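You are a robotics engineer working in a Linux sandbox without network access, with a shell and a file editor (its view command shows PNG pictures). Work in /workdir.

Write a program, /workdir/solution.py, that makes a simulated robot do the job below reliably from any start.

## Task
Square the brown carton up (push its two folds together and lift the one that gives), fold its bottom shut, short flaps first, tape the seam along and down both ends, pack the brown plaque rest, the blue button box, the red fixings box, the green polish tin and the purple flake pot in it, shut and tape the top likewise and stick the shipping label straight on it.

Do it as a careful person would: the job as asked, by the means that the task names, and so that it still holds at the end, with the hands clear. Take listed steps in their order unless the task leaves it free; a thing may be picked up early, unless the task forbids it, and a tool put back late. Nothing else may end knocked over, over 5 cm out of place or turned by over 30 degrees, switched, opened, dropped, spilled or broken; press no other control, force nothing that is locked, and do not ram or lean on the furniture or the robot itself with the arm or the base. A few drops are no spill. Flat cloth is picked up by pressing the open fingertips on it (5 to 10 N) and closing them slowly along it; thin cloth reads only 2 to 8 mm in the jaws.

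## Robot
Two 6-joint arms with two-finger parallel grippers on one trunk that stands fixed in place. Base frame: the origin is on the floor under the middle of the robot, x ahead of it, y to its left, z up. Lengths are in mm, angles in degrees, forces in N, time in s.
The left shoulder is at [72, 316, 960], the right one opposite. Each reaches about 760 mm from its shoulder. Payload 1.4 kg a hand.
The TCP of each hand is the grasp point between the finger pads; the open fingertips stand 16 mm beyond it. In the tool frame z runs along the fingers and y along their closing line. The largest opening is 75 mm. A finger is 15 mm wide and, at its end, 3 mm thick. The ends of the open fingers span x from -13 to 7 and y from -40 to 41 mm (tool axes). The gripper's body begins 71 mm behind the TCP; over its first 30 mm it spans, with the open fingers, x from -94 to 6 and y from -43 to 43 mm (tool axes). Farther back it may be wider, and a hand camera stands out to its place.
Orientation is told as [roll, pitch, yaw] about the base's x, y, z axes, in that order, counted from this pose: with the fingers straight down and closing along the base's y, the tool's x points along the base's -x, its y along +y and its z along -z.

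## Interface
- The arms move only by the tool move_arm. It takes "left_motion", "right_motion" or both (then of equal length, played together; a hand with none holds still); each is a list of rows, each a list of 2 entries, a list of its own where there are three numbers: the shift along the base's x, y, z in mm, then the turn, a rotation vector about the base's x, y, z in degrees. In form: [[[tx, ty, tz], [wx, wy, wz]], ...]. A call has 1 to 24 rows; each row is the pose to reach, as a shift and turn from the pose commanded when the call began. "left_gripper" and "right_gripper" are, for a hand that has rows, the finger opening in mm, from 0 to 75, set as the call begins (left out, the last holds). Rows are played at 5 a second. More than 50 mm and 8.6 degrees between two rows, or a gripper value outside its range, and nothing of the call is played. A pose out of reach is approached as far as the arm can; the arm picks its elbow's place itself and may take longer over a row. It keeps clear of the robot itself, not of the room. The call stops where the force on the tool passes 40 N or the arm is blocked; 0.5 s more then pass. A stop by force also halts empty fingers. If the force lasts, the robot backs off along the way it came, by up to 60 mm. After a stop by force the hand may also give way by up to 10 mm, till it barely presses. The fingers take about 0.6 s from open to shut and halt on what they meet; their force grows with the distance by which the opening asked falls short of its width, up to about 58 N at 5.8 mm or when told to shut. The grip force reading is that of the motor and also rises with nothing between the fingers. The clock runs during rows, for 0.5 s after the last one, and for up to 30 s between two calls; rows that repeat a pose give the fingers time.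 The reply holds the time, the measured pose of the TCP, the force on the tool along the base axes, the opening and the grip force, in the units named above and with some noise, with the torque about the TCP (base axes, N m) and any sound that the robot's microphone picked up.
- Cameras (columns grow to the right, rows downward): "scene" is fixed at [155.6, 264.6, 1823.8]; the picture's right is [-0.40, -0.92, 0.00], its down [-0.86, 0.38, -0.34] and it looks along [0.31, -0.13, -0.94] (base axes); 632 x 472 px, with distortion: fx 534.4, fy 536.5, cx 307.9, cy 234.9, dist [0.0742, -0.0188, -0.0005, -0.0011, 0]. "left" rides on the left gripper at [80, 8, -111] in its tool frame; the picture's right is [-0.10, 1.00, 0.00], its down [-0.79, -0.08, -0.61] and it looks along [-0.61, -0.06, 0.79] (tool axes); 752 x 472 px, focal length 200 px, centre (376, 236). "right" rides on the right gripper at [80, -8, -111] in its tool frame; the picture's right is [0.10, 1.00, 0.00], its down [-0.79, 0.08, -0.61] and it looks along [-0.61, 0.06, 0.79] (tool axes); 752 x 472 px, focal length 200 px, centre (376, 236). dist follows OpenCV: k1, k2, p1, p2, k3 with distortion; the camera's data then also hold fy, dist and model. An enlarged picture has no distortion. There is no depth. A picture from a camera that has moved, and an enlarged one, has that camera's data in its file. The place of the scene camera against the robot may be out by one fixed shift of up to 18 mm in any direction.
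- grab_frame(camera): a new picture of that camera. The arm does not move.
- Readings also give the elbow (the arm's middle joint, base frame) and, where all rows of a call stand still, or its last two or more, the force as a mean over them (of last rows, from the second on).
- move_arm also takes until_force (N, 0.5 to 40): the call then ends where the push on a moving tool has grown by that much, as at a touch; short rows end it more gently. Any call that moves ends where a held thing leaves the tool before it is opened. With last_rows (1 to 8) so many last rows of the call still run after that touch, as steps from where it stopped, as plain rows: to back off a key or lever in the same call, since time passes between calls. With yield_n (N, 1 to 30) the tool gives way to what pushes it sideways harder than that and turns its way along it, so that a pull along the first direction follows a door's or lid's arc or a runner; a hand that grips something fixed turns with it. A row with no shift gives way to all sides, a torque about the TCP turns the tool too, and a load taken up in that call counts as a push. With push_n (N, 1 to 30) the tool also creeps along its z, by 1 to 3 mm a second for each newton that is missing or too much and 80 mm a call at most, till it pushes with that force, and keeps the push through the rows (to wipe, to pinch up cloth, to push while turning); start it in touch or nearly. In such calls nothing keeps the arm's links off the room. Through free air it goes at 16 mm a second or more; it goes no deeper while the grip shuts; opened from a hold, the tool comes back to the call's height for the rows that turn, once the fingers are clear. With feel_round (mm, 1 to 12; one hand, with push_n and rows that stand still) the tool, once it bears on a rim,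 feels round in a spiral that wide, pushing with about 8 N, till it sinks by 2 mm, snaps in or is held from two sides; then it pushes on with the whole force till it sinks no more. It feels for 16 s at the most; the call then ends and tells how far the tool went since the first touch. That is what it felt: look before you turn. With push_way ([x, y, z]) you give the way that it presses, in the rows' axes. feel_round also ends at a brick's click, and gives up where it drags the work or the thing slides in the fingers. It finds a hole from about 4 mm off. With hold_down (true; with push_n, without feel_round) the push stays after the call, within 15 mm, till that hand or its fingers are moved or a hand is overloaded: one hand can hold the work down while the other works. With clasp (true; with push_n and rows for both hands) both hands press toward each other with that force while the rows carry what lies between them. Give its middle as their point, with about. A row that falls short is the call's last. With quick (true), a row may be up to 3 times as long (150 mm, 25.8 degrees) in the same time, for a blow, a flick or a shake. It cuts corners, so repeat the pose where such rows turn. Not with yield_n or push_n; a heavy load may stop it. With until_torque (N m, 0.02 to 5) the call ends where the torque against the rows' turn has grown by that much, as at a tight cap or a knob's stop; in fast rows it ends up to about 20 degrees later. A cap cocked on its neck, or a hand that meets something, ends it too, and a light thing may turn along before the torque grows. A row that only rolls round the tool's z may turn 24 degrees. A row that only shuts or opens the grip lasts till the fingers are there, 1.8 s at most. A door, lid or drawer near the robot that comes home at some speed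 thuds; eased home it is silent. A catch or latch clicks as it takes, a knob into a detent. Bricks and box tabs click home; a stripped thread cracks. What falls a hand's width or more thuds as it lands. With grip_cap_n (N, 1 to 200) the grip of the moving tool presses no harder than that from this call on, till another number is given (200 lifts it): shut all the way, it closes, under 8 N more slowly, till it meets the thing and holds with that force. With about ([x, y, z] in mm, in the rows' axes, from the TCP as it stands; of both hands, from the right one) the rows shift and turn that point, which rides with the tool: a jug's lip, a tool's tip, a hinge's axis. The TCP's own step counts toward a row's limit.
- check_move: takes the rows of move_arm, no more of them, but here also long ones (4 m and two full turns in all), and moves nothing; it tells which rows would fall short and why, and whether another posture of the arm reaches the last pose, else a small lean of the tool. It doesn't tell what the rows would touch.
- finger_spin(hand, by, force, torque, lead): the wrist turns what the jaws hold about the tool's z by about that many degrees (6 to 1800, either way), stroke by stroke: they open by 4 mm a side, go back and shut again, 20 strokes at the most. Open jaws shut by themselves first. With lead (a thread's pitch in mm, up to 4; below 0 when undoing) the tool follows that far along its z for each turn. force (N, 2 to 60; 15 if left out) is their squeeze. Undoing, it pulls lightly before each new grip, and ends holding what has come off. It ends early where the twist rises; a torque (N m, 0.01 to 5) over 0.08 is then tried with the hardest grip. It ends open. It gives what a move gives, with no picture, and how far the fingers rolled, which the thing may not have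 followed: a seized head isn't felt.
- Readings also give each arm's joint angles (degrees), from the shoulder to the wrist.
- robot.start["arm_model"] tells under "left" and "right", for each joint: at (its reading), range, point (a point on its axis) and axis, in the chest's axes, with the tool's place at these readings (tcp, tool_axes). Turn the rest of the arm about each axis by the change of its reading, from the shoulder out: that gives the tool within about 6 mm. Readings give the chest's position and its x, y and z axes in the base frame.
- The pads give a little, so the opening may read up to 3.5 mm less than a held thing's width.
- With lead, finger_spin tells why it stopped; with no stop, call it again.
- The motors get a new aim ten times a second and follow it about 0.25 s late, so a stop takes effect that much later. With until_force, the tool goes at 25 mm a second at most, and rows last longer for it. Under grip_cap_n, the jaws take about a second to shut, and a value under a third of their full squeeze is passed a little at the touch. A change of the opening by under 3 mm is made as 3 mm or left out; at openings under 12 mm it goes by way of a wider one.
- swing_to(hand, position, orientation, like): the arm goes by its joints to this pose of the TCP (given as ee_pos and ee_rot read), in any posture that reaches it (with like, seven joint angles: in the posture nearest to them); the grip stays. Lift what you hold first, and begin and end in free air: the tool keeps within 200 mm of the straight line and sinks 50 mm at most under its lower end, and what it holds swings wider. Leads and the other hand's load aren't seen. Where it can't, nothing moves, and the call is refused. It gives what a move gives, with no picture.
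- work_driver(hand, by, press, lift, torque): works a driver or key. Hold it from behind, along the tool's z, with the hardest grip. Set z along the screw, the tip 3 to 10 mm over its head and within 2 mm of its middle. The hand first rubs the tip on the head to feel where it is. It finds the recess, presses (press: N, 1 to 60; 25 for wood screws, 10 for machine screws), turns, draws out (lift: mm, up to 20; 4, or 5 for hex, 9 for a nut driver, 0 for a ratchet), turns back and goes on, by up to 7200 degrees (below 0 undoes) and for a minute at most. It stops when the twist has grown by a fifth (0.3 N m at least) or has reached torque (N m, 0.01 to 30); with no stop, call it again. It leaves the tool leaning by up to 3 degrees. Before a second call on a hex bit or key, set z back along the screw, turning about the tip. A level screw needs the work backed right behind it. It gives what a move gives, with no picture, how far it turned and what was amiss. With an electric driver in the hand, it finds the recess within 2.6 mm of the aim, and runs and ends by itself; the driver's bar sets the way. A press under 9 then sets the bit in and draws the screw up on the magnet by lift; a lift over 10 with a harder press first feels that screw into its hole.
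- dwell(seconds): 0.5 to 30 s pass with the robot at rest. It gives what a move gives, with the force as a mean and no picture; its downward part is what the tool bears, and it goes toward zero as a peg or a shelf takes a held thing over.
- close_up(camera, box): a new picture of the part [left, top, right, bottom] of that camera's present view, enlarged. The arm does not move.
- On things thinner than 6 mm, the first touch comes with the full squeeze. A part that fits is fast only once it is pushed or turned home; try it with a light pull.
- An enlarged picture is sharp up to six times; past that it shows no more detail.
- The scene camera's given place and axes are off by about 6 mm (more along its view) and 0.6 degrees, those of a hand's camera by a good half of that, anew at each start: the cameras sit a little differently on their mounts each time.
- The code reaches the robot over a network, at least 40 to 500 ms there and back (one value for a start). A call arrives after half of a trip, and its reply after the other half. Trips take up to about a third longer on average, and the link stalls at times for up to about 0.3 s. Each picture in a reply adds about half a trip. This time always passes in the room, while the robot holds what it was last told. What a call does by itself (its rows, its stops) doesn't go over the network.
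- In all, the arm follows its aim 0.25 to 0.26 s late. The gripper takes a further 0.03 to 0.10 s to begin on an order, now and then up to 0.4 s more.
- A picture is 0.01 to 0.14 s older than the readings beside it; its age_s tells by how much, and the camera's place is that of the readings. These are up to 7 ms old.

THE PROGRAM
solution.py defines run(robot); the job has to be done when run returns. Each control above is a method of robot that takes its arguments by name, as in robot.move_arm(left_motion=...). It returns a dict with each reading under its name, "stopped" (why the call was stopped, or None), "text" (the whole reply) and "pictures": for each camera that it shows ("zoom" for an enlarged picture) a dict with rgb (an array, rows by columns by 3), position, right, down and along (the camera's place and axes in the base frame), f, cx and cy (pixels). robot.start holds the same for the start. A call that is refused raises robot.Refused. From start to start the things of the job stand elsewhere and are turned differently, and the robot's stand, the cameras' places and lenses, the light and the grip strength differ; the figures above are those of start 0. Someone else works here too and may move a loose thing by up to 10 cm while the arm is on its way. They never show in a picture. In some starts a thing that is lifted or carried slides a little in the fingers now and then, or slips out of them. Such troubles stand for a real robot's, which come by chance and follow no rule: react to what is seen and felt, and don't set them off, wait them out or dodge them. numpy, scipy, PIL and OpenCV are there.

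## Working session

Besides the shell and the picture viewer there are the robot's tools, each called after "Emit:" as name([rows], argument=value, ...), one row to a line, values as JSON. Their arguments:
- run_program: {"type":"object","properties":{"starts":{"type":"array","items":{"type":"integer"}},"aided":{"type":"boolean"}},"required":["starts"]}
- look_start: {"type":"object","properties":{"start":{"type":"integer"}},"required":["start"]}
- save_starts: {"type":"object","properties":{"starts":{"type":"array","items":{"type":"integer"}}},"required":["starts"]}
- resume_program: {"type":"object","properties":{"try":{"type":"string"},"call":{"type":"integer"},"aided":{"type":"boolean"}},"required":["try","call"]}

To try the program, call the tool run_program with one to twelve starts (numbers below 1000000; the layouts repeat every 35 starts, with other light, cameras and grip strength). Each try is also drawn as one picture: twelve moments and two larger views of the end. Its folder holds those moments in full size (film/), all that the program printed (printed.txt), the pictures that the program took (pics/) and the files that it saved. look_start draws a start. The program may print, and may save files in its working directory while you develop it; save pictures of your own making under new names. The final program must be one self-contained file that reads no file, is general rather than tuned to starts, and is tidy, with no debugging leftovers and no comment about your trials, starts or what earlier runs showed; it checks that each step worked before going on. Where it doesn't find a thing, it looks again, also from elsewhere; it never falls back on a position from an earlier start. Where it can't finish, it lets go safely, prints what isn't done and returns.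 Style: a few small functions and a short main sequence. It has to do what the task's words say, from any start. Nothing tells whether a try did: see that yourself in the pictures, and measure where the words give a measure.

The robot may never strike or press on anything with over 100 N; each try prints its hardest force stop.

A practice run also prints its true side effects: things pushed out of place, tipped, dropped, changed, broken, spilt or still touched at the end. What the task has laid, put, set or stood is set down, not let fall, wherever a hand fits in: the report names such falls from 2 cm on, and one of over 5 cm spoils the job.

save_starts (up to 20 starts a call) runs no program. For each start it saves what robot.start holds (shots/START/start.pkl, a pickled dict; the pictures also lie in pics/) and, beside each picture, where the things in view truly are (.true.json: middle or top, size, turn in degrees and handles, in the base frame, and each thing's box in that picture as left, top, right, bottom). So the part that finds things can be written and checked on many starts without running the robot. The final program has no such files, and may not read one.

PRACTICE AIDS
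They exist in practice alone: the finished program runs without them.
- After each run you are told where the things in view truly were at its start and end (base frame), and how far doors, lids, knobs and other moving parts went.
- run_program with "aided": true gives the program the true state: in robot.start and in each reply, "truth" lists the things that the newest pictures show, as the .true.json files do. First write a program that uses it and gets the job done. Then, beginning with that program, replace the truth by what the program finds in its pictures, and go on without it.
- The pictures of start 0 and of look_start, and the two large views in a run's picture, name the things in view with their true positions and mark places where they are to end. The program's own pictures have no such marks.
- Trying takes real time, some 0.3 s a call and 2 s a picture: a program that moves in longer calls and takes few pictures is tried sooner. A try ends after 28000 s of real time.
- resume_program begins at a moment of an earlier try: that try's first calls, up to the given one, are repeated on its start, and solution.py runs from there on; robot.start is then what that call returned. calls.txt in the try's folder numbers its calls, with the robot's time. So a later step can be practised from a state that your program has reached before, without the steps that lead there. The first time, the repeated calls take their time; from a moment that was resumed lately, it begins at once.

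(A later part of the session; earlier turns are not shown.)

```bash
cd /workdir/dev; cat src/1_core* src/2_calib*
```

```text
"""Erects, tapes, packs and labels a carton with two light arms.

Units are mm, degrees and N. Places are in the base frame, with heights counted from the table top.
"""
from collections import namedtuple
from contextlib import contextmanager

import cv2
import numpy as np
from scipy.optimize import least_squares
from scipy.sparse import coo_matrix
from scipy.sparse.csgraph import connected_components
from scipy.spatial.transform import Rotation

X, Y, Z = np.eye(3)
ZERO = np.zeros(3)
SIDE = {"left": 1, "right": -1}
DOWN = np.diag([-1.0, 1.0, -1.0])
TIP, TIP_EDGE = 16 * Z, 16 * Z + 7 * X
MOST_ROWS = 24


class Failed(Exception):
    """A step did not work."""


class Stopped(Failed):
    """An arm ran into something."""


# ---------------------------------------------------------------- geometry

def vec(*values):
    return np.array(values, float)


def unit(v):
    return v / np.linalg.norm(v, axis=-1, keepdims=True)


def cos(angle):
    return np.cos(np.radians(angle))


def sin(angle):
    return np.sin(np.radians(angle))


def turn(rotation_vector):
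    return Rotation.from_rotvec(rotation_vector, degrees=True).as_matrix()


def turn_of(matrix):
    return Rotation.from_matrix(matrix).as_rotvec(degrees=True)


def wrap(angle, period=360):
    return (angle + period / 2) % period - period / 2


class Place(namedtuple("Place", "x y yaw")):
    """Where a thing stands on the table."""

    @property
    def axes(self):
        return turn(self.yaw * Z)

    def at(self, x=0, y=0, z=0):
        return vec(self.x, self.y, 0) + self.axes @ vec(x, y, z)

    def moved(self, x=0, y=0, yaw=0):
        return Place(*self.at(x, y)[:2], self.yaw + yaw)

    def aim(self, point, axes, force=ZERO, at=TIP):
        return Aim(self.at(*point), self.axes @ axes, self.axes @ force, at)

    def near(self, other, distance, angle=180):
        return np.linalg.norm(self.at() - other.at()) <= distance and abs(wrap(self.yaw - other.yaw)) <= angle


# ---------------------------------------------------------------- arm model

WRIST_TO_TCP = vec(44, 0, 166.3)
SHOULDER, UPPER_ARM, FOREARM, WRIST, ELBOW_BEND = 20, 264, 252.25, 74, 13.765
JOINT_LOW, JOINT_HIGH = vec(-146, -86, 25, -86, 5, -116), vec(171, 116, 173, 86, 175, 116)
JOINT_ROOM = vec(2, 2, 19, 3, 4, 3), vec(2, 2, 2, 3, 4, 3)
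JOINT_STIFFNESS = vec(110, 110, 110, 17, 17, 14) * np.radians(1000)

# The tool's point `at` is to be at `point` and to push there with `force`.
Aim = namedtuple("Aim", "point axes force at", defaults=(ZERO, TIP))


def pointing(yaw=0, tilt=0, lean=0):
    """Tool axes: the fingers tilt from straight down toward `yaw`, and lean to the left of that."""
    return turn(yaw * Z) @ turn(lean * X) @ turn(-tilt * Y) @ DOWN


def chain(hand, q):
    """TCP, tool axes, and a point and the direction of each joint's axis."""
    s = SIDE[hand]
    out = vec(cos(q[0]), -s * sin(q[0]), 0)
    across = vec(-out[1], out[0], 0)
    pitch = q[1] + q[2] + q[3]
    links = [vec(60, 300 * s, 960), SHOULDER * out]
    for length, angle in ((UPPER_ARM, q[1]), (FOREARM, q[1] + q[2] - ELBOW_BEND), (WRIST, pitch), (0, 0)):
        links.append(length * (out * sin(angle) + Z * cos(angle)))
    points = np.cumsum(links, axis=0)
    normal, ahead = out * cos(pitch) - Z * sin(pitch), out * sin(pitch) + Z * cos(pitch)
    z = ahead * sin(q[4]) - s * across * cos(q[4])
    y = across * sin(q[4]) + s * ahead * cos(q[4])
    c, r = cos(q[5]), -s * sin(q[5])
    tool = np.column_stack([c * normal + r * y, c * y - r * normal, z])
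    return points[-1] + tool @ WRIST_TO_TCP, tool, points, np.array([-s * Z, across, across, across, -s * normal, -s * z])


def forward(hand, q):
    return chain(hand, q)[:2]


def inverse(hand, tcp, tool):
    s = SIDE[hand]
    wrist = tcp - tool @ WRIST_TO_TCP - vec(60, 300 * s, 960)
    azimuth = np.degrees(np.arctan2(wrist[1], wrist[0]))
    pitch, lean, roll = Rotation.from_matrix(turn(-azimuth * Z) @ tool).as_euler("YXZ", degrees=True)
    pitch = wrap(pitch - 150) + 150
    out, up = np.hypot(*wrist[:2]) - SHOULDER - WRIST * sin(pitch), wrist[2] - WRIST * cos(pitch)
    elbow = (out ** 2 + up ** 2 - UPPER_ARM ** 2 - FOREARM ** 2) / (2 * UPPER_ARM * FOREARM)
    elbow = np.degrees(np.arccos(np.clip(elbow, -1, 1)))
    lift = np.degrees(np.arctan2(out, up) - np.arctan2(FOREARM * sin(elbow), UPPER_ARM + FOREARM * cos(elbow)))
    elbow += ELBOW_BEND
    return vec(-s * azimuth, lift, elbow, pitch - lift - elbow, 90 - s * lean, -s * roll)


def torques(hand, q, force, at):
    tcp, tool, points, directions = chain(hand, q)
    return (np.cross(tcp + tool @ at - points, force) * directions).sum(1)


def sag(hand, q):
    """Play and bending of the joints under the hand's weight."""
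    lever = torques(hand, q, -Z, vec(-44, 0, -130))
    return vec(0, 0, 0, .2, .3, 0) * np.tanh(lever / 15) + vec(0, .3, .2, 0, 0, 0) * lever / 300


# ---------------------------------------------------------------- cameras

class View:
    """A picture with its camera's data."""
    joints, opening = None, 0

    def __init__(self, camera, picture):
        self.camera, self.rgb = camera, np.asarray(picture["rgb"], np.uint8)
        self.focal = vec(picture["f"], picture.get("fy", picture["f"]))
        self.centre = vec(picture["cx"], picture["cy"]) - .5
        self.lens = vec(*picture.get("dist", [0] * 5))
        self.size = vec(*self.rgb.shape[1::-1])
        self.eye = vec(*picture["position"])
        self.axes = Rotation.from_matrix(np.column_stack([picture[k] for k in ("right", "down", "along")])).as_matrix()

    def pixels(self, points):
        d = (points - self.eye) @ self.axes
        depth = np.maximum(d[..., 2], 1e-3)
        x, y = d[..., 0] / depth, d[..., 1] / depth
        if self.lens.any():
            k1, k2, p1, p2, k3 = self.lens
            r = np.minimum(x * x + y * y, 1.5)
            gain = 1 + r * (k1 + r * (k2 + r * k3))
            x, y = x * gain + 2 * p1 * x * y + p2 * (r + 2 * x * x), y * gain + 2 * p2 * x * y + p1 * (r + 2 * y * y)
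        return np.clip(np.stack([x, y], -1) * self.focal + self.centre, -1e4, 1e4).astype(np.float32)

    def shows(self, pixels):
        """Which pixels lie in the picture and are not hidden by the camera's own hand."""
        u, v = pixels[..., 0], pixels[..., 1]
        shown = (u >= 1) & (v >= 1) & (u <= self.size[0] - 2) & (v <= self.size[1] - 2)
        if self.camera in SIDE:
            x, y = (u - self.centre[0]) / self.focal[0], (v - self.centre[1]) / self.focal[1]
            shown &= (y < -.15) | (abs(x) > .17 + self.opening / 290 + .7 * y)
        return shown


def sample(image, pixels):
    return cv2.remap(image, pixels, None, cv2.INTER_LINEAR, borderMode=cv2.BORDER_REPLICATE)


# ---------------------------------------------------------------- the robot, with its errors taken out

class Rig:
    def __init__(self, robot):
        self.robot, self.reply, self.heard = robot, robot.start, ""
        self.table = 740 * Z
        self.errors = {"left": np.zeros(12), "right": np.zeros(12), "scene": np.zeros(6)}
        self.load = {hand: (0, ZERO) for hand in SIDE}
        self.wide = {camera: View(camera, picture) for camera, picture in robot.start["pictures"].items()}
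        self.mount = {}
        for hand in SIDE:
            tcp, tool = self.read_pose(hand)
            self.mount[hand] = tool.T @ (self.wide[hand].eye - tcp), tool.T @ self.wide[hand].axes
        self.joints, self.sent, self.aim, self.adrift = {}, {}, {}, set()
        self.take_over(SIDE)

    def call(self, control, **arguments):
        try:
            reply = getattr(self.robot, control)(**arguments)
        except self.robot.Refused as refusal:
            raise Stopped(f"{control} was refused: {refusal}")
        if "left_ee_pos" in reply:
            self.reply = reply
        self.heard += " ".join(line for line in reply.get("text", "").split("\n") if "heard" in line)
        return reply

    def read_pose(self, hand):
        tool = Rotation.from_euler("xyz", self.reply[hand + "_ee_rot"], degrees=True).as_matrix() @ DOWN
        return vec(*self.reply[hand + "_ee_pos"]), tool

    def read_joints(self, hand):
        return np.delete(self.reply[hand + "_joint angles"], 2)

    def width(self, hand):
        return self.reply[hand + "_width"]

    def true_pose(self, hand, q):
        tcp, tool = forward(hand, q + self.errors[hand][:6] + sag(hand, q))
        return tcp - self.table, tool

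    def where(self, hand, at=TIP):
        tcp, tool = self.true_pose(hand, self.read_joints(hand))
        return tcp + tool @ at

    def posture(self, hand, q):
        tcp, tool = self.true_pose(hand, q)
        return Aim(tcp + tool @ TIP, tool)

    def take_over(self, hands):
        """Goes on from where the arms are."""
        for hand in hands:
            self.joints[hand], self.sent[hand] = self.read_joints(hand), self.read_pose(hand)
            self.aim[hand] = self.posture(hand, self.joints[hand])
            self.adrift.add(hand)

    def room(self, hand, aim):
        """How far the joints stay from their limits at this aim."""
        q = inverse(hand, aim.point + self.table - aim.axes @ aim.at, aim.axes) - self.errors[hand][:6]
        return min((q - JOINT_LOW - JOINT_ROOM[0]).min(), (JOINT_HIGH - JOINT_ROOM[1] - q).min())

    def solve(self, hand, aim):
        """The joint command for an aim. Out of reach, the tool leans and the point is kept."""
        point, offset = aim.point + self.table, self.errors[hand][:6]
        low, high = JOINT_LOW + JOINT_ROOM[0] + offset, JOINT_HIGH - JOINT_ROOM[1] + offset

        def miss(q):
            tcp, tool = forward(hand, q)
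            return np.r_[tcp + tool @ aim.at - point, .3 * turn_of(tool @ aim.axes.T)]

        q = inverse(hand, point - aim.axes @ aim.at, aim.axes)
        if (q < low).any() or (q > high).any():
            q = least_squares(miss, np.clip(q, low + 1, high - 1), bounds=(low, high), ftol=1e-4).x
        weight, middle = self.load[hand]
        give = (torques(hand, q, aim.force, aim.at) + torques(hand, q, weight * Z, middle)) / JOINT_STIFFNESS
        return np.clip(q - offset - sag(hand, q) + give, JOINT_LOW, JOINT_HIGH)

    def play(self, paths, grip=None, rest=0, **options):
        """Runs through lists of joint commands, of one length for both hands."""
        rows = {hand: [] for hand in paths}
        for goals in zip(*paths.values()):
            count = 1
            while True:
                leg = {hand: [forward(hand, q) for q in np.linspace(self.joints[hand], goal, count + 1)]
                       for hand, goal in zip(paths, goals)}
                longest = max(stride(a, b, 44, 8) for poses in leg.values() for a, b in zip(poses, poses[1:]))
                if longest <= 1:
                    break
                count = int(np.ceil(count * longest))
            for hand, goal in zip(paths, goals):
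                rows[hand] += leg[hand][1:]
                self.joints[hand] = goal
        rows = {hand: poses + poses[-1:] * rest for hand, poses in rows.items()}
        for first in range(0, max(map(len, rows.values())), MOST_ROWS):
            arguments = dict(options)
            for hand in rows:
                (tcp, tool), part = self.sent[hand], rows[hand][first:first + MOST_ROWS]
                arguments[hand + "_motion"] = [[(p - tcp).tolist(), turn_of(r @ tool.T).tolist()] for p, r in part]
                if grip is not None and first == 0:
                    arguments[hand + "_gripper"] = float(grip)
                self.sent[hand] = part[-1]
            self.check(rows, self.call("move_arm", **arguments))

    def check(self, hands, reply):
        if reply["stopped"] or "out of reach" in reply["text"]:
            self.take_over(hands)
            raise Stopped(reply["stopped"] or "a pose is out of reach")

    def move(self, left=(), right=(), step=40, **options):
        """Moves along straight lines through each hand's aims, by at most `step` a row."""
        ways = {hand: way for hand, way in zip(SIDE, (left, right)) if way}
        paths = {hand: [] for hand in ways}
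        for i in range(max(map(len, ways.values()))):
            legs = {}
            for hand, way in ways.items():
                old, new = self.aim[hand], way[min(i, len(way) - 1)]
                legs[hand] = old._replace(point=old.point + old.axes @ (new.at - old.at)), new
                self.aim[hand] = new
            count = max(1, int(np.ceil(max(stride(*leg, step, 7) for leg in legs.values()))))
            for hand, leg in legs.items():
                paths[hand] += [self.solve(hand, between(*leg, (k + 1) / count)) for k in range(count)]
        self.play(paths, **options)

    def both(self, aim, stages, **options):
        """Moves both hands through aim(hand, *stage)."""
        self.move(*([aim(hand, *stage) for stage in stages] for hand in SIDE), **options)

    def swing(self, grip=None, rest=0, **aims):
        """Goes through free air by the joints."""
        self.aim.update(aims)
        self.play({hand: [self.solve(hand, aim)] for hand, aim in aims.items()}, grip, rest)
        for hand in sorted(self.adrift.intersection(aims)):
            self.settle(hand)

    def grip(self, hand, opening, force=200):
        self.move(**{hand: [self.aim[hand]]}, grip=opening, grip_cap_n=force, rest=4)
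        return self.width(hand)

    def wait(self, seconds):
        self.call("dwell", seconds=seconds)

    def shifted(self, hand, *shifts):
        return [self.aim[hand]._replace(point=self.aim[hand].point + shift, force=ZERO) for shift in shifts]

    def settle(self, hand):
        """After a stop, makes the commanded pose known again by an absolute move on the spot."""
        self.adrift.remove(hand)
        tcp, tool = self.sent[hand] = forward(hand, self.joints[hand])
        angles = Rotation.from_matrix(tool @ DOWN).as_euler("xyz", degrees=True)
        self.check([hand], self.call("swing_to", hand=hand, position=tcp.tolist(), orientation=angles.tolist(),
                                     like=np.insert(self.joints[hand], 2, 0).tolist()))

    @contextmanager
    def backing_off(self):
        """Where an arm is stopped, both hands draw back, so that the step can be tried again."""
        try:
            yield
        except Stopped as stop:
            print(f"Backing off: {stop}")
            self.draw_back()

    def draw_back(self):
        for hand in SIDE:
            back = -50 * self.aim[hand].axes[:, 2]
            self.move(**{hand: self.shifted(hand, back, back + max(200 - self.aim[hand].point[2], 0) * Z)})

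    def camera_pose(self, camera, q, errors):
        if camera == "scene":
            return self.wide[camera].eye + errors[:3] - self.table, turn(errors[3:]) @ self.wide[camera].axes
        tcp, tool = forward(camera, q + errors[:6] + sag(camera, q))
        eye, frame = self.mount[camera]
        return tcp + tool @ (eye + errors[6:9]) - self.table, tool @ turn(errors[9:]) @ frame

    def look(self, camera, points=None):
        """A new picture, enlarged to the part that holds these points."""
        q = self.read_joints(camera) if camera in SIDE else None
        eye, frame = self.camera_pose(camera, q, self.errors[camera])
        if points is None:
            view = View(camera, self.call("grab_frame", camera=camera)["pictures"][camera])
        else:
            wide, d = self.wide[camera], (points - eye) @ frame
            pixels = np.clip(d[:, :2] / np.maximum(d[:, 2:], 1) * wide.focal + wide.centre, 0, wide.size)
            half = wide.size * np.clip((np.ptp(pixels, axis=0) / wide.size).max(), 1 / 6, .98) / 2
            middle = np.clip((pixels.min(0) + pixels.max(0)) / 2, half, wide.size - half)
            box = np.r_[middle - half, middle + half].astype(int).tolist()
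            view = View(camera, self.call("close_up", camera=camera, box=box)["pictures"]["zoom"])
        view.eye, view.axes, view.joints, view.opening = eye, frame, q, self.reply.get(camera + "_width", 0)
        return view


def stride(a, b, distance, angle):
    return max(np.linalg.norm(b[0] - a[0]) / distance, np.linalg.norm(turn_of(b[1] @ a[1].T)) / angle)


def between(a, b, share):
    return Aim(a.point + share * (b.point - a.point), turn(share * turn_of(b.axes @ a.axes.T)) @ a.axes,
               a.force + share * (b.force - a.force), b.at)


# ---------------------------------------------------------------- self-calibration

SURVEY = [(-25, 35, 70, 65, 55, 5), (-15, -15, 135, 25, 75, -90), (15, 15, 100, 60, 75, -95),
          (35, 15, 110, 55, 130, -105), (30, -15, 135, 10, 120, -100), (35, -10, 75, 60, 105, -95),
          (5, 20, 75, 75, 70, 35), (15, 35, 70, 70, 105, 80), (5, 25, 100, 55, 40, 95), (0, 15, 130, -25, 40, 100)]
ARM_ERRORS = [2, .3, .3, 3, 3, 3] + [3] * 3 + [.3] * 3
SCENE_ERRORS = [15] * 3 + [1] * 3
FEATURE_PLANES = [(vec(800, 650, 17), -X, 1300, 620), (vec(870, 400, 310), -unit(vec(.53, 0, 1)), 900, 420)]


def features(view, corner, down, width, height):
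    """SIFT features of the view as redrawn on a plane: place on it, descriptor, and ray in the camera."""
    pixels = view.pixels(corner - np.arange(width)[None, :, None] * Y + np.arange(height)[:, None, None] * down)
    grey = sample(cv2.cvtColor(view.rgb, cv2.COLOR_RGB2GRAY), pixels)
    a, b = np.gradient(pixels[::4, ::4], 4, axis=(0, 1))
    sharp = abs(a[..., 0] * b[..., 1] - a[..., 1] * b[..., 0]) > .2 * np.sqrt((a * a + b * b).sum(-1))
    mask = cv2.erode(np.uint8(sharp & view.shows(pixels[::4, ::4])), np.ones((5, 5)))
    sift = cv2.SIFT_create(contrastThreshold=.015, edgeThreshold=8)
    found = sift.detect(grey, cv2.resize(mask, (width, height)))
    keys = {(round(k.pt[0]), round(k.pt[1])): k for k in found if 2.5 < k.size < 16}.values()
    if len(keys) < 3:
        return None
    for key in keys:
        key.angle = 0
    keys, descriptors = sift.compute(grey, list(keys))
    spots = np.array([key.pt for key in keys]) - .25
    return spots, descriptors, unit((corner - spots[:, :1] * Y + spots[:, 1:] * down - view.eye) @ view.axes)


def distances(a, b):
    return np.sqrt(np.maximum((a * a).sum(1)[:, None] + (b * b).sum(1) - 2 * a @ b.T, 0))


def matches(a, b):
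    """Pairs of features that look alike and whose neighbours moved alike."""
    unlike = np.where(distances(a[0], b[0]) < 110, distances(a[1], b[1]), 1e4)
    partner, ranked = unlike.argmin(1), np.sort(unlike, axis=1)
    mutual = unlike.argmin(0)[partner] == np.arange(len(partner))
    own = np.flatnonzero(mutual & (ranked[:, 0] < np.minimum(.6 * ranked[:, 1], 200)))
    shift, apart = a[0][own] - b[0][partner[own]], distances(a[0][own], a[0][own])
    own = own[((distances(shift, shift) < 1.5 + .08 * apart) & (apart < 90)).sum(1) >= 3]
    return np.column_stack([own, partner[own]])


def sightings(views):
    """For features seen three times or more: index of the view, index of the feature, ray."""
    seen_in, rays, pairs = [], [], [np.zeros((0, 2), int)]
    for plane in FEATURE_PLANES:
        earlier = []
        for i, view in enumerate(views):
            found = features(view, *plane)
            if found:
                pairs += [matches(found, other) + (len(rays), first) for first, other in earlier]
                earlier.append((len(rays), found))
                rays += list(found[2])
                seen_in += [i] * len(found[2])
    pairs = np.concatenate(pairs)
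    if len(pairs) < 100:
        raise Failed("the cameras show too little to calibrate the arms")
    feature = connected_components(coo_matrix((np.ones(len(pairs)), pairs.T), (len(rays),) * 2), directed=False)[1]
    keep = np.bincount(feature)[feature] >= 3
    return np.array(seen_in)[keep], np.unique(feature[keep], return_inverse=True)[1], np.array(rays)[keep]


def sums(index, values):
    total = np.zeros((index.max() + 1,) + values.shape[1:])
    np.add.at(total, index, values)
    return total


def across(directions):
    return np.eye(3) - directions[:, :, None] * directions[:, None, :]


def triangulate(feature, eyes, rays, weight, tolerance):
    """Points nearest to their rays, with a robust weight for each ray."""
    for _ in range(3):
        pull = across(rays) * weight[:, None, None]
        points = np.linalg.solve(sums(feature, pull) + 1e-9 * np.eye(3), sums(feature, pull @ eyes[..., None]))[..., 0]
        reach = np.maximum(np.linalg.norm(points[feature] - eyes, axis=1), 100)
        miss = 1000 * np.linalg.norm(unit(points[feature] - eyes) - rays, axis=1)
        weight = (1000 / reach / (1 + (miss / tolerance) ** 2)) ** 2
    return points, weight, reach, miss


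def adjust(rig, views):
    """Bundle adjustment of joint offsets and camera mounts. Gives the well-seen feature points."""
    seen_in, feature, rays = sightings(views)
    spread = vec(*ARM_ERRORS * 2, *SCENE_ERRORS, *[.1] * 6 * len(views))
    columns = {"left": np.arange(12), "right": np.arange(12, 24), "scene": np.arange(24, 30)}
    state, weight = np.zeros(len(spread)), np.ones(len(rays))
    for tolerance in (40, 20, 10, 10, 5, 5, 3, 3, 3, 2, 2, 2):
        poses, slopes = [], np.zeros((len(views), 6, len(state)))
        for i, view in enumerate(views):
            shared, own = columns[view.camera], np.arange(6) + 30 + 6 * i
            errors = state[shared]
            errors[:6] += state[own] * (view.camera in SIDE)
            poses.append(rig.camera_pose(view.camera, view.joints, errors))
            for column, nudge in zip(shared, np.eye(len(shared)) / 100):
                eye, frame = rig.camera_pose(view.camera, view.joints, errors + nudge)
                slopes[i, :, column] = 100 * np.r_[eye - poses[i][0], np.radians(turn_of(frame @ poses[i][1].T))]
            slopes[i][:, own] = slopes[i][:, shared[:6]] * (view.camera in SIDE)
        eyes, frames = (np.array(part)[seen_in] for part in zip(*poses))
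        directions = (frames @ rays[..., None])[..., 0]
        points, weight, reach, miss = triangulate(feature, eyes, directions, weight, tolerance)
        towards = unit(points[feature] - eyes)
        by_point, root = across(towards), np.sqrt(weight)[:, None, None]
        by_pose = np.concatenate([-by_point, np.cross(np.eye(3), directions[:, None]) * reach[:, None, None]], 2)
        system = root * np.concatenate([by_pose @ slopes[seen_in], ((towards - directions) * reach[:, None])[..., None]], 2)
        stiffness = sums(feature, by_point * root ** 2) + 1e-9 * np.eye(3)
        system -= root * by_point @ np.linalg.solve(stiffness, sums(feature, root * by_point @ system))[feature]
        system = system.reshape(-1, len(state) + 1)
        normal = system.T @ system
        state -= np.linalg.solve(normal[:-1, :-1] + np.diag(spread ** -2), normal[:-1, -1] + state / spread ** 2)
    if np.median(miss) > 5:
        raise Failed("the pictures do not agree with the arms' readings")
    rig.errors = {camera: state[index] for camera, index in columns.items()}
    return points[np.linalg.inv(stiffness)[:, 2, 2] < 1]


def survey(rig):
    """Pictures of the table from many postures of both arms."""
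    views = []
    for q in SURVEY:
        rig.swing(grip=0, rest=2, **{hand: rig.posture(hand, vec(*q)) for hand in SIDE})
        views += [rig.look(hand) for hand in SIDE]
    stand_back(rig)
    views += [rig.look(camera) for camera in ("left", "right", "scene")]
    return views + [rig.look("scene", np.array([(x, y + side, 0) for x in (300, 750) for side in (-200, 200)]))
                    for y in (-380, 0, 380)]


def watching(hand, y=0):
    return Aim(vec(330, y + 270 * SIDE[hand], 370), pointing(-52 * SIDE[hand], 43))


def stand_back(rig, y=0):
    rig.swing(rest=1, **{hand: watching(hand, y) for hand in SIDE})
```

```bash
cd /workdir/dev; cat src/3_vision*
```

```text
# ---------------------------------------------------------------- shapes: lists of (corners, colour)

def rectangle(length, width, z, x=0, y=0, colour=None):
    return vec(x, y, z) + vec((1, 1, 0), (-1, 1, 0), (-1, -1, 0), (1, -1, 0)) * (length / 2, width / 2, 0), colour


def disc(length, width, z, x=0, y=0, colour=None):
    return vec(*[(x + length / 2 * cos(a), y + width / 2 * sin(a), z) for a in range(0, 360, 15)]), colour


def line(*ends):
    return vec(*ends), None


def rim(faces, place):
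    """Points along the outline of a shape's first face."""
    corners = faces[0][0] @ place.axes.T + place.at()
    return np.concatenate(np.linspace(corners, np.roll(corners, 1, 0), 200 // len(corners)))


LENGTH, WIDTH, DEPTH, FLAP, CARD, TAPE = 240, 170, 101, 85, 3.5, 48
BOARD, GUN_HEIGHT, LABEL_HEIGHT = 15, 44, 90
OPEN, SHUT = (0, 0), (90, 90)
WHITE, DARK, RED, ORANGE = (238, 234, 230), (75, 72, 72), (215, 60, 45), (205, 120, 45)

FLAT_CARTON = [rectangle(271, 410, 11), line((50, 35, 13), (135, 35, 13)), line((-50, 35, 13), (-135, 35, 13))]
TABLE_EDGE = [line(-550 * Y, 550 * Y)]
PACKING_BOARD, ORDER_BOARD = [rectangle(340, 280, BOARD, colour=DARK)], [rectangle(200, 320, BOARD)]
GUN = [disc(108, 108, 68, 39, 10, ORANGE), disc(108, 108, 20, 39, 10), disc(74, 74, 71, 39, 10, RED),
       disc(24, 24, 69, 142, -47), rectangle(121, 21, 58, -92.5, -18, RED), rectangle(121, 21, 30, -92.5, -18)]

Item = namedtuple("Item", "name outline length width height top side")
ITEMS = [Item("brown plaque rest", rectangle, 130, 42, 24, (125, 85, 60), (90, 55, 40)),
         Item("blue button box", rectangle, 100, 56, 28, (75, 98, 140), (45, 62, 95)),
         Item("red fixings box", rectangle, 62, 42, 30, (235, 85, 70), (165, 45, 35)),
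         Item("green polish tin", disc, 52, 52, 22, (70, 170, 105), None),
         Item("purple flake pot", disc, 43, 43, 38, WHITE, (85, 60, 115))]


def item_shape(item, floor=BOARD):
    return [item.outline(item.length, item.width, floor + z, colour=colour)
            for z, colour in ((item.height, item.top), (0, item.side))]


def label_shape(height):
    return [rectangle(114, 76, height, colour=WHITE)]


def standing(floor, upper=OPEN, shear=90):
    """The carton with its length along y and its walls from `floor` up; `upper` holds the short and long flaps' folds."""
    short, long = (WIDTH + CARD) / 2 * vec(sin(shear), -cos(shear), 0), (LENGTH + CARD) / 2 * Y
    ring = vec(short + long, long - short, -short - long, short - long) + (floor + DEPTH) * Z
    faces = []
    for a, b, fold, drop in zip(ring, np.roll(ring, -1, 0), upper * 2, (3, 0) * 2):
        flap, hinge = FLAP * (np.cross(Z, unit(b - a)) * sin(fold) + Z * cos(fold)), -drop * Z * (fold != 0)
        cut = CARD * unit(np.cross(flap, b - a))
        faces += [(vec(a, b, b + way, a + way) + start, None)
                  for start, way in ((0, -a[2] * Z), (hinge, flap), (hinge + flap - cut / 2, cut))]
    return faces


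def taped(floor):
    return standing(floor, SHUT) + [rectangle(TAPE, LENGTH + 2 * CARD, floor + DEPTH + CARD)]


def lying(faces, middle, shear=90):
    """The standing carton, tipped toward the robot; the height `middle` comes to x = 0."""
    return [((corners - middle * Z) @ turn(90 * Y) + (WIDTH / 2 * sin(shear) + CARD) * Z - WIDTH / 2 * cos(shear) * Y, None)
            for corners, _ in faces]


# ---------------------------------------------------------------- finding things

def overhead(views, height, middle=(480, 0), reach=(400, 720), size=2):
    """The median of all views, redrawn from straight above for things of this height."""
    rows, columns = (np.arange(-r, r + size, size) for r in reach)
    grid = np.stack(np.broadcast_arrays(middle[0] - rows[:, None], middle[1] - columns, height), -1)
    layers, count = [], 0
    for view in views:
        pixels = view.pixels(grid)
        shown = view.shows(pixels)[..., None]
        layers.append(np.where(shown, sample(view.rgb, pixels), 255))
        count = count + shown
    rgb = np.take_along_axis(np.sort(layers, axis=0), count[None] // 2, axis=0)[0]
    return View("overhead", dict(rgb=rgb, position=(*middle, height + 1e5), right=-Y, down=-X, along=-Z,
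                                 f=1e5 / size, cx=len(columns) / 2, cy=len(rows) / 2))


def blurred(image, sigma):
    return cv2.GaussianBlur(image, (0, 0), max(sigma, .7))


def edge_field(rgb):
    """Direction (as a doubled angle) and local distinctness of edges."""
    tones = blurred(np.sqrt(np.float32(rgb)), 1)
    down, right = np.gradient(tones - .6 * tones.mean(2, keepdims=True), axis=(0, 1))
    energy = (right ** 2 + down ** 2).sum(2)
    field = np.dstack([(right ** 2 - down ** 2).sum(2), 2 * (right * down).sum(2)])
    return field / (blurred(energy, 3) + 4 * np.median(energy) + 1e-4)[..., None]


def hue(rgb):
    total = np.sum(rgb, -1, keepdims=True, dtype=np.float32) + 30
    return np.concatenate([np.float32(rgb) / total, .15 * np.log(total)], -1)


def unhidden(points, eye, faces):
    seen, rays = np.ones(len(points), bool), unit(eye - points)
    for corners, _ in faces:
        if len(corners) > 2:
            sides = unit(np.roll(corners, -1, 0) - corners)
            normal = unit(np.cross(sides[0], sides[1]))
            reach = (corners[0] - points) @ normal / (rays @ normal + 1e-9)
            inset = np.cross(sides, (points + rays * reach[:, None])[:, None] - corners) @ normal
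            seen &= (reach < 2) | (inset.min(1) < 2)
    return seen


def evidence(view, faces, place, grain):
    """What the view should show of a shape near this place: (points, their tangents or None, map to read them in)."""
    eye = (view.eye - place.at()) @ place.axes
    blur = .6 * grain * view.focal[0] / np.linalg.norm(eye - faces[0][0].mean(0))
    sides = {tuple(np.round(a + b, 2)): (a, b - a) for corners, _ in faces for a, b in zip(corners, np.roll(corners, -1, 0))}.values()
    spacing = sum(np.linalg.norm(side) for _, side in sides) / (150 if grain > 4 else 500)
    points, tangents = np.swapaxes([(a + side * (i + .5) / n, unit(side)) for a, side in sides
                                    for n in [1 + int(np.linalg.norm(side) / spacing)] for i in range(n)], 0, 1)
    seen = unhidden(points, eye, faces)
    yield points[seen], tangents[seen], blurred(edge_field(view.rgb), blur) * max(1, blur / 1.5)
    for corners, colour in faces:
        if colour:
            ring = np.r_[corners, (corners + np.roll(corners, 1, 0)) / 2] if len(corners) == 4 else corners[::2]
            points = np.concatenate([ring + share * (ring.mean(0) - ring) for share in (.15, .3, .6)])
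            alike = np.exp(-((hue(view.rgb) - hue(colour)) ** 2).sum(2) / .09 ** 2)
            yield points[unhidden(points, eye, faces)], None, blurred(alike, blur)


def search(views, faces, guess, reach, twist, grain):
    """The best of the places on a grid round the guess, and how well the views bear it out."""
    radius = max(np.hypot(*corners[:, :2].T).max() for corners, _ in faces)
    xs, ys, yaws = (np.linspace(-r, r, 1 + 2 * int(np.ceil(r / step)))
                    for r, step in ((reach, grain), (reach, grain), (twist, np.degrees(1.3 * grain / radius))))
    shifts = np.stack(np.meshgrid(xs, ys, 0), -1).reshape(-1, 1, 3) + guess.at()
    totals, counts = np.zeros((2, len(yaws), len(shifts))), np.ones((2, len(yaws), len(shifts)))
    for view in views:
        for points, tangents, chart in evidence(view, faces, guess, grain):
            for i, yaw in enumerate(yaws if len(points) else []):
                frame = turn((guess.yaw + yaw) * Z).T
                pixels = view.pixels(points @ frame + shifts)
                values, shown = sample(chart, pixels), view.shows(pixels)
                if tangents is not None:
                    u, v = unit(view.pixels((points + tangents) @ frame + guess.at()) - pixels[len(shifts) // 2] + 1e-6).T
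                    values = values[..., 0] * (v * v - u * u) - values[..., 1] * 2 * u * v
                totals[int(tangents is None), i] += (values * shown).sum(1)
                counts[int(tangents is None), i] += shown.sum(1)
    scores = (totals / counts.max((1, 2), keepdims=True)).sum(0)
    i, k = np.unravel_index(scores.argmax(), scores.shape)
    return Place(*shifts[k, 0, :2], guess.yaw + yaws[i]), scores[i, k]


def fit(views, faces, guess, reach, twist):
    """Where the shape lies, within `reach` and `twist` of the guess, and how sure that is."""
    radius = max(np.hypot(*corners[:, :2].T).max() for corners, _ in faces)
    for grain in (7, 2.3, .7):
        guess, score = search(views, faces, guess, reach, twist, grain)
        reach, twist = 1.3 * grain, min(twist, np.degrees(1.7 * grain / radius))
    return guess, score


def best_fit(views, shapes, guess, reach, twist):
    """Of a thing's possible shapes by state: the state that the views show, the place, and how sure that is."""
    return max(((state, *fit(views, faces, guess, reach, twist)) for state, faces in shapes.items()), key=lambda f: f[2])


def locate(rig, name, shapes, guess, hands=SIDE, reach=115, twist=15):
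    """Looks for a thing near the guess, then more widely and from elsewhere. Gives its state and its place."""
    faces = sum(shapes.values(), [])
    corners = np.concatenate([corners for corners, _ in faces]) @ guess.axes.T + guess.at()
    for shift in (vec(-30, 0, 50), vec(70, 0, 20), None):
        region = np.concatenate([corners + .7 * reach * way for way in (X, -X, Y, -Y)])
        state, place, score = best_fit([rig.look(camera, region) for camera in ("scene", *hands)], shapes, guess, reach, twist)
        if score > (.8 if any(colour for _, colour in faces) else .4):
            return state, place
        if shift is not None:
            rig.move(**{hand: rig.shifted(hand, shift) for hand in hands}, rest=1)
            reach, twist = reach + 60, min(2.5 * twist, 90)
    raise Failed(f"the {name} is not to be seen")
```

```bash
cd /workdir/dev; cat src/4_steps*
```

```text
# ---------------------------------------------------------------- the bench

class Bench:
    """Where the things of the job were last seen, and where the carton is worked on."""

    def __init__(self, rig):
        views = survey(rig)
        points = adjust(rig, views)

        def find(faces, guess, reach, twist):
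            for view in views:
                view.eye, view.axes = rig.camera_pose(view.camera, view.joints, rig.errors[view.camera])
            return fit([overhead(views, faces[0][0][0, 2])], faces, guess, reach, twist)[0]

        self.carton = find(FLAT_CARTON, Place(450, 0, 0), 200, 40)
        x, y, z = ((points - self.carton.at()) @ self.carton.axes).T
        rig.table = rig.table + (np.median(z[(abs(x) < 130) & (abs(y) < 200)]) - 13.5) * Z
        self.board = find(PACKING_BOARD, Place(470, -380, 0), 200, 20)
        self.gun = find(GUN, self.board, 200, 40)
        self.label = find(label_shape(LABEL_HEIGHT), self.board, 150, 15)
        self.items = {item: find(item_shape(item), Place(480, 400, 0), 320, 90 * (item.outline is rectangle)) for item in ITEMS}
        self.order = find(ORDER_BOARD, Place(*np.mean(list(self.items.values()), 0)[:2], self.items[ITEMS[0]].yaw), 40, 5)
        x, y, z = points.T
        self.plan(find(TABLE_EDGE, Place(300, 0, 0), 140, 6).x, np.percentile(np.r_[x[(x > 540) & (abs(y + 30) < 110) & (z > 40)], 900], 5))

    def plan(self, table_edge, free_to):
        edge = max(self.board.at(-170, 140)[1], self.board.at(170, 140)[1], self.gun.at(39, 10)[1] + 52)
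        goods = np.concatenate([rim(item_shape(item), place) for item, place in self.items.items()])
        self.obstacles = np.r_[goods, rim(ORDER_BOARD, self.order), rim(PACKING_BOARD, self.board), rim(GUN, self.gun),
                               rim(TABLE_EDGE, Place(free_to - 15, 0, 0))]
        self.spot = Place(max(table_edge + 100, 415), max(edge + 220, min(goods[:, 1].min() - 240, 0)), 0)
        self.taping = Place(max(np.clip(free_to - 190, 425, 445), table_edge + 70), max(edge + 120, -45), -81)
        self.packing = self.spot._replace(x=min(self.spot.x, self.taping.x - 10))
        self.turning = self.spot._replace(y=max(self.spot.y, edge + 258))
        self.flat = max((Place(x, y, yaw) for x in np.arange(max(table_edge + 60, 290), 530, 10)
                         for y in edge + np.arange(200, 270, 3) for yaw in range(-12, 13, 3)), key=self.ease_of_opening)

    def ease_of_opening(self, flat):
        """Room for the flat carton and for a finger beside each fold, less a little for lying off the spot."""
        x, y, z = ((self.obstacles - flat.at()) @ flat.axes).T
        carton = np.maximum(abs(x) - 130, abs(y) - 200)
        fingers = np.max([abs(y) - np.where(y > 0, 214 + z, 220 + .3 * z), -12 - x, x - 8 - z], axis=0)
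        return min(carton.min(), fingers.min(), 14) - abs(vec(*flat) - self.spot) @ (.08, .02, .5)


def see_carton(rig, bench, shapes, guess=None):
    guess = guess or bench.carton
    stand_back(rig, bench.spot.y)
    state, bench.carton = locate(rig, "carton", shapes, guess)
    return state


# ---------------------------------------------------------------- squaring up

def finger(hand, lean, yaw=0):
    """Fingers that lean in from the hand's own side."""
    return pointing(yaw, 0, -SIDE[hand] * lean)


def drag_flat(rig, start, goal):
    def press(hand, place, height, force=0):
        return place.aim((0, 130 * SIDE[hand], height), place.axes.T @ DOWN, -force * Z)

    rig.both(press, [(start, 130), (start, 25)], grip=0)
    beyond = Place(*(goal.at() + 8 * unit(goal.at() - start.at()))[:2], goal.yaw)
    rig.both(press, [(start, 10, 4), (beyond, 10, 4), (goal, 16)], step=10)
    rig.both(press, [(goal, 130)])


def left_fold(base, shear, force=0):
    y, z = np.interp(shear, (45, 75, 110), (122, 117, 135)), np.interp(shear, (45, 75), (1, 30))
    return base.aim((0, y, z), finger("left", np.interp(shear, (70, 110), (28, 50))), -force * Y)


def prise(rig, base):
    """Pushes the two folds together and lifts the right one as it gives. `base` is the wall on the table."""
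    def at_fold(hand, shear, force=0, away=0, up=0):
        along, out = vec(0, -cos(shear), sin(shear)), vec(0, -sin(shear), -cos(shear))
        fold, share = WIDTH * along - LENGTH / 2 * Y, np.interp(shear, (30, 90), (0, 1))
        point = fold + (1 - share) * vec(0, -5, -6) + share * (6 * out - 16 * along + 3 * Z)
        aim = base.aim(point, finger("right", np.interp(shear, (20, 90), (0, 15))), force * unit(122 * Y - fold))
        aim = aim if hand == "right" else left_fold(base, min(shear, 52), force)
        return aim._replace(point=aim.point + vec(0, SIDE[hand] * away, up))

    rig.both(at_fold, [(2, 0, 11, 120), (2, 0, 11, 40)], grip=0)
    rig.both(at_fold, [(2, 0, 11, 4), *np.linspace((2, 0), (6, 24), 10), (8, 25)], step=12)
    rig.both(at_fold, [(12, 22), (20, 14), (30, 9), (45, 6), (60, 5), (75, 4)], step=20)
    rig.both(at_fold, [(60,), (45,), (30,), (20,), (15, 0, 15, 10), (15, 0, 15, 110)])


def overbend(rig, base, shear, goal, seconds):
    """Takes the raised fold between two fingers and bends the walls well past square, so that they spring back to it."""
    def top_fold(place, angle, push=0, press=0, away=0):
        y = np.interp(angle, (60, 90, 110), (42, 31, 24)) - LENGTH / 2 - WIDTH * cos(angle)
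        return place.aim((0, y - away, WIDTH * sin(angle) + 7 + away), finger("right", np.interp(angle, (110, 150), (30, 0))),
                         push * Y - press * Z, TIP + 20 * Y)

    stop = left_fold(base, shear)
    rig.grip("right", 40)
    rig.move([stop._replace(point=stop.point + vec(0, y, z)) for y, z in ((40, 150), (12, 10), (0, 0))],
             [top_fold(base, shear, away=away) for away in (70, 25, 0)])
    stages = [(base, angle) for angle in (45, 60, 75) if angle > shear] + [(goal, angle) for angle in (90, 100, 110)]
    rig.move([left_fold(place, angle, 3) for place, angle in stages],
             [top_fold(place, angle, 3, np.interp(angle, (90, 110), (3, 10))) for place, angle in stages], step=25)
    rig.move(rig.shifted("left", vec(0, 40, 20), vec(0, 90, 60), vec(0, 170, 130)), [top_fold(goal, 115, 0, 8)])
    rig.move(right=[top_fold(goal, 125, 0, 4), top_fold(goal, 135, 0, 4)], step=8)
    rig.wait(seconds)
    rig.move(right=[top_fold(goal, angle, away=away) for angle, away in ((120, 0), (110, 0), (100, 0), (90, 8), (80, 15), (75, 50))],
             step=20)


SHEARS = {shear: lying(standing(FLAP, shear=shear), FLAP + DEPTH / 2, shear) for shear in range(10, 110, 8)}
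SHEARS[2] = [(corners - WIDTH / 2 * Y, None) for corners, _ in FLAT_CARTON]


def square_up(rig, bench):
    guess, most = bench.carton.moved(y=WIDTH / 2), 2
    for attempt in range(10):
        shear = see_carton(rig, bench, {shear: faces for shear, faces in SHEARS.items() if shear <= most}, guess)
        guess, flat = bench.carton, bench.carton.moved(y=-WIDTH / 2)
        if shear > 80:
            return
        with rig.backing_off():
            if shear > 10:
                guess, most = bench.spot._replace(x=np.clip(bench.spot.x, flat.x - 40, flat.x + 40)), 110
                overbend(rig, bench.carton, shear, guess, 5 if shear < 50 else 12)
            elif bench.ease_of_opening(flat) > bench.ease_of_opening(bench.flat) - 3 - 3 * attempt:
                most = 42
                prise(rig, bench.carton)
            else:
                guess = bench.flat.moved(y=WIDTH / 2)
                drag_flat(rig, flat, bench.flat)
    raise Failed("the carton does not stay square")


# ---------------------------------------------------------------- moving the carton

BOTTOM_UP, UPRIGHT = FLAP, 2


def tip_forward(rig, start, hold, goal, set_down):
    """Clasps the short walls at `hold` (x, z), gives the carton a quarter turn and stands it on the goal."""
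    def clasp(hand, place, point, pitch, force=8, away=0, spread=60):
        s = SIDE[hand]
        return place.aim((point[0], s * (LENGTH / 2 + CARD + away), point[1]), pointing(90 * s, -spread, s * pitch),
                         -s * force * Y, TIP_EDGE)

    # A low hold leaves the last degrees to the table, so that the hands stay above what lies beside the carton.
    short = np.interp(set_down[1], (100, 130), (18, 0))
    touch = set_down + (hold[1] * (cos(short) - 1) - set_down[1] * sin(short), hold[1] * sin(short))
    last = 22 - short
    rig.grip("left", 52)
    rig.grip("right", 0)
    rig.both(clasp, [(start, (hold[0], 205), -50, 0, 60, 40), (start, hold + (0, 8), -68, 0, 20, 40)])
    rig.both(clasp, [(start, hold, -68, 0), (start, hold, -68)], step=15, rest=2)
    rig.both(clasp, [(start, hold + (0, 40), -68), (goal, (0, 205), -53), (goal, (touch[0], 205), -23),
                     (goal, touch + (0, 30), last)], step=25)
    rig.both(clasp, [(goal, touch, last), (goal, set_down, last, 5, 0, 60 - short / 2)], step=10, rest=2)
    rig.both(clasp, [(goal, set_down, last, 0, 0, 60 - short / 2), (goal, set_down + (0, 10), last, 0, 10, 35)], step=15)
    rig.both(clasp, [(goal, set_down + (0, 80), 10, 0, 55, 45)])


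def slide(rig, floor, half, way):
    """Pinches two opposite walls, `half` from the middle, and leads the carton along the way."""
    def pinch(hand, place, force=0, away=0, up=0):
        s = SIDE[hand]
        aim = place.aim((0, s * (half + CARD + away), max(92, floor + 35) + up), DOWN, -s * force * Y)
        return aim._replace(axes=finger(hand, 55 - up / 4, .8 * place.yaw + 10 * s))

    rig.both(pinch, [(way[0], 0, 50, 60), (way[0], 0, 20)], grip=0)
    rig.both(pinch, [(way[0],)] + [(place, 5) for place in way] + [(way[-1],)], step=18)
    rig.both(pinch, [(way[-1], 0, 20), (way[-1], 0, 50, 60)])


def bring(rig, bench, floor, faces, goal):
    """Slides and turns the standing carton to the goal, an eighth of a turn at a time."""
    for _ in range(7):
        start = bench.carton
        if start.near(goal, 12, 3.5):
            return
        error = goal.yaw - start.yaw
        first = wrap(start.yaw + 8 * np.sign(error), 90) - 8 * np.sign(error)
        last = np.clip(first + error, -45, 45)
        pivot = bench.packing if abs(error) > 10 else start
        end = goal if last == first + error else pivot
        way = [start._replace(yaw=first)] + [Place(*p) for p in np.linspace((start.x, pivot.y, first), (*pivot[:2], last), 5)]
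        with rig.backing_off():
            slide(rig, floor, (LENGTH if abs(wrap(start.yaw - first, 180)) < 45 else WIDTH) / 2, way + [end._replace(yaw=last)])
        see_carton(rig, bench, {0: faces}, end._replace(yaw=start.yaw + last - first))
    raise Failed("the carton cannot be slid into place")


def turn_over(rig, bench, before, after, hold, set_down):
    for _ in range(3):
        with rig.backing_off():
            tip_forward(rig, bench.carton, vec(*hold), bench.turning, vec(*set_down))
        if see_carton(rig, bench, {False: before, True: after}, bench.turning):
            return
    raise Failed("the carton cannot be turned over")


def stand_bottom_up(rig, bench):
    turn_over(rig, bench, SHEARS[90], standing(BOTTOM_UP), (0, 138), (50, 136))


def stand_upright(rig, bench):
    on_its_side = lying(standing(UPRIGHT), UPRIGHT + DEPTH / 2)
    bring(rig, bench, BOTTOM_UP, taped(BOTTOM_UP), bench.turning)
    turn_over(rig, bench, taped(BOTTOM_UP), on_its_side, (-15, 143), (8, 103))
    turn_over(rig, bench, on_its_side, standing(UPRIGHT), (-40, 138), (50, 95))


# ---------------------------------------------------------------- flaps and tape

def at_flap(hand, place, hinge, axes, angle, force, away, radius):
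    inward = -SIDE[hand] * Y
    along, out = inward * sin(angle) + Z * cos(angle), Z * sin(angle) - inward * cos(angle)
    point = hinge[1] * Z - hinge[0] * inward + radius * along + (CARD + away) * out
    return place._replace(yaw=wrap(place.yaw, 90)).aim(point, axes, -force * out, TIP_EDGE)


def fold_short_flaps(rig, bench, floor):
    """Bends both short flaps far in, so that they spring back to about level."""
    def flap(hand, angle, force=0, away=0):
        axes = pointing(-90 * SIDE[hand], np.interp(angle, (0, 90, 135, 160), (60, 45, 30, 10)))
        return at_flap(hand, bench.carton, (LENGTH / 2, floor + DEPTH), axes, angle, force, away, 57)

    for _ in range(3):
        rig.both(flap, [(-20, 0, 50), (-20, 0, 10)], grip=0)
        rig.both(flap, [(0,), (22, 2), (45, 3), (68, 3), (90, 3), (110, 3), (130, 3), (150, 3)], step=20)
        rig.wait(22)
        rig.both(flap, [(110,), (85,), (70, 0, 30), (30, 0, 70)])
        if see_carton(rig, bench, {angle: standing(floor, (angle, 0)) for angle in (0, 50, 72, 79, 82, 85, 88)}) > 75:
            return
    raise Failed("the short flaps do not stay folded")


def holding(seam, top, y=-8, up=0, force=11, against=0):
    return seam.aim((-10, y, top + 2 + up), finger("left", 58, 5), vec(against, 0, -force))


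def fold_long_flaps(rig, bench, floor):
    """Shuts both long flaps and leaves the left finger on the seam."""
    def flap(hand, angle, force=0, away=0):
        return at_flap(hand, bench.carton, (WIDTH / 2, floor + DEPTH + 2), finger(hand, 58, 12 * SIDE[hand]), angle, force, away, 57)

    seam, top = bench.carton.moved(yaw=90), floor + DEPTH + 4
    rig.both(flap, [(0, 0, 60), (0, 0, 15)], grip=0)
    rig.both(flap, [(0,), (22, 3)], step=20)
    for force in range(9, 26, 4):
        rig.both(flap, [(28, force)], rest=6)
        if np.linalg.norm(rig.where("left") - rig.where("right")) < 113:
            break
    else:
        raise Stopped("the long flaps jam on the short ones")
    rig.both(flap, [(50, 4), (68, 3), (90, 6)], step=20)
    rig.wait(8)
    rig.move([holding(seam, top, 25, 8, 0), holding(seam, top, -8, 8, 0), holding(seam, top)], step=12)
    rig.move(right=rig.shifted("right", vec(0, -15, 30), vec(0, -80, 70)) + [watching("right", seam.y)], rest=1)


GUN_GRIP, GUN_HAND = vec(-55, -18, 0), pointing(0, 14)
GUN_WEIGHT, ROLLER = (3.2, (vec(35, -5, 0) - GUN_GRIP) @ GUN_HAND), (vec(142, -47, 0) - GUN_GRIP) @ GUN_HAND


def at_gun(place, up=0):
    return place.aim(GUN_GRIP + (GUN_HEIGHT + up) * Z, GUN_HAND, at=ZERO)


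def take_gun(rig, bench):
    place = bench.gun
    for _ in range(5):
        rig.move(right=[at_gun(place, 170)], grip=55, rest=1)
        guess, place = place, locate(rig, "tape gun", {"lying": GUN}, place, ["right"], twist=30)[1]
        if place.near(guess, 20, 10):
            rig.move(right=[at_gun(place, 50), at_gun(place)], step=25, rest=1)
            if 15 < rig.grip("right", 0) < 28:
                rig.load["right"] = GUN_WEIGHT
                return rig.move(right=[at_gun(place, 10), at_gun(place, 200)], step=30)
            rig.grip("right", 55)
    raise Failed("the tape gun cannot be gripped")


def return_gun(rig, bench):
    rig.swing(right=at_gun(bench.gun, 200))
    rig.move(right=[at_gun(bench.gun, 25)])
    rig.move(right=[at_gun(bench.gun, 2)], step=8)
    rig.load["right"] = 0, ZERO
    rig.move(right=[at_gun(bench.gun)], rest=1)
    rig.grip("right", 55)
    rig.move(right=[at_gun(bench.gun, 170)])


def run_tape(rig, seam, top):
    """Rolls one strip up the far wall, along the seam and down the near wall, and cuts it."""
    def roller(x, z, slope, force=ZERO, place=seam):
        return place.aim((x, 0, top + z), turn(90 * X) @ turn(-slope * Z) @ GUN_HAND, force, ROLLER)

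    def roll(held_at, stages, step):
        rig.move([holding(seam, top, held_at, against=-stage[3][0] if stage[3:] else 0) for stage in stages],
                 [roller(*stage) for stage in stages], step=step)

    wall, edge = LENGTH / 2 + 15, LENGTH / 2 - 8
    beside = roller(110, 45, 48, place=seam.moved(0, -170, -20))
    rig.swing(right=beside)
    rig.move(right=[roller(wall + 20, 40, 60)])
    roll(-8, [(wall + 17, -50, 73)], 15)
    roll(-8, [(wall, -50, 73, -7 * X), (wall, -10, 68, -7 * X)], 5)
    roll(-8, [(wall + 3, -10, 68), (wall + 3, 18, 60), (edge, 20, 55), (edge, 12, 55, -6 * Z), (50, 12, 52, -6 * Z)], 9)
    rig.move([holding(seam, top, y, 25, 0) for y in (-3, 50)] + [holding(seam, top, 50)], step=15)
    roll(50, [(-edge, 12, 45, -6 * Z), (-edge, 18, 45), (-wall - 5, 18, 40), (-wall - 5, -14, 40)], 10)
    rig.heard = ""
    roll(50, [(-wall, -14, 40, 8 * X), (-wall, -60, 40, 8 * X), (-wall, -60, 49, 8 * X), (-wall, -60, 60, 8 * X)], 5)
    roll(50, [(-wall - 22, -60, 60), (-wall - 22, 30, 55)], 15)
    rig.move(rig.shifted("left", vec(0, 10, 40), vec(0, 100, 80)), [roller(-80, 45, 50), beside])


def shut_and_tape(rig, bench, floor):
    fold_short_flaps(rig, bench, floor)
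    bring(rig, bench, floor, standing(floor, (86, 0)), bench.taping)
    shapes = {angle: standing(floor, (90, angle)) for angle in (0, 50, 90)}
    for _ in range(3):
        fold_long_flaps(rig, bench, floor)
        angle, bench.carton = locate(rig, "carton", shapes, bench.carton, ["right"])
        if angle == 90:
            take_gun(rig, bench)
            run_tape(rig, bench.carton.moved(yaw=90), floor + DEPTH + 4)
            return_gun(rig, bench)
        else:
            rig.move(rig.shifted("left", 30 * Z, vec(0, 100, 100)))
        if see_carton(rig, bench, {**shapes, "taped": taped(floor)}) == "taped":
            return
    raise Failed("the tape does not hold the flaps")


def shut_bottom(rig, bench):
    bring(rig, bench, BOTTOM_UP, standing(BOTTOM_UP), bench.spot)
    shut_and_tape(rig, bench, BOTTOM_UP)


def shut_top(rig, bench):
    bring(rig, bench, UPRIGHT, SPREAD[-40], bench.packing)
    shut_and_tape(rig, bench, UPRIGHT)
```

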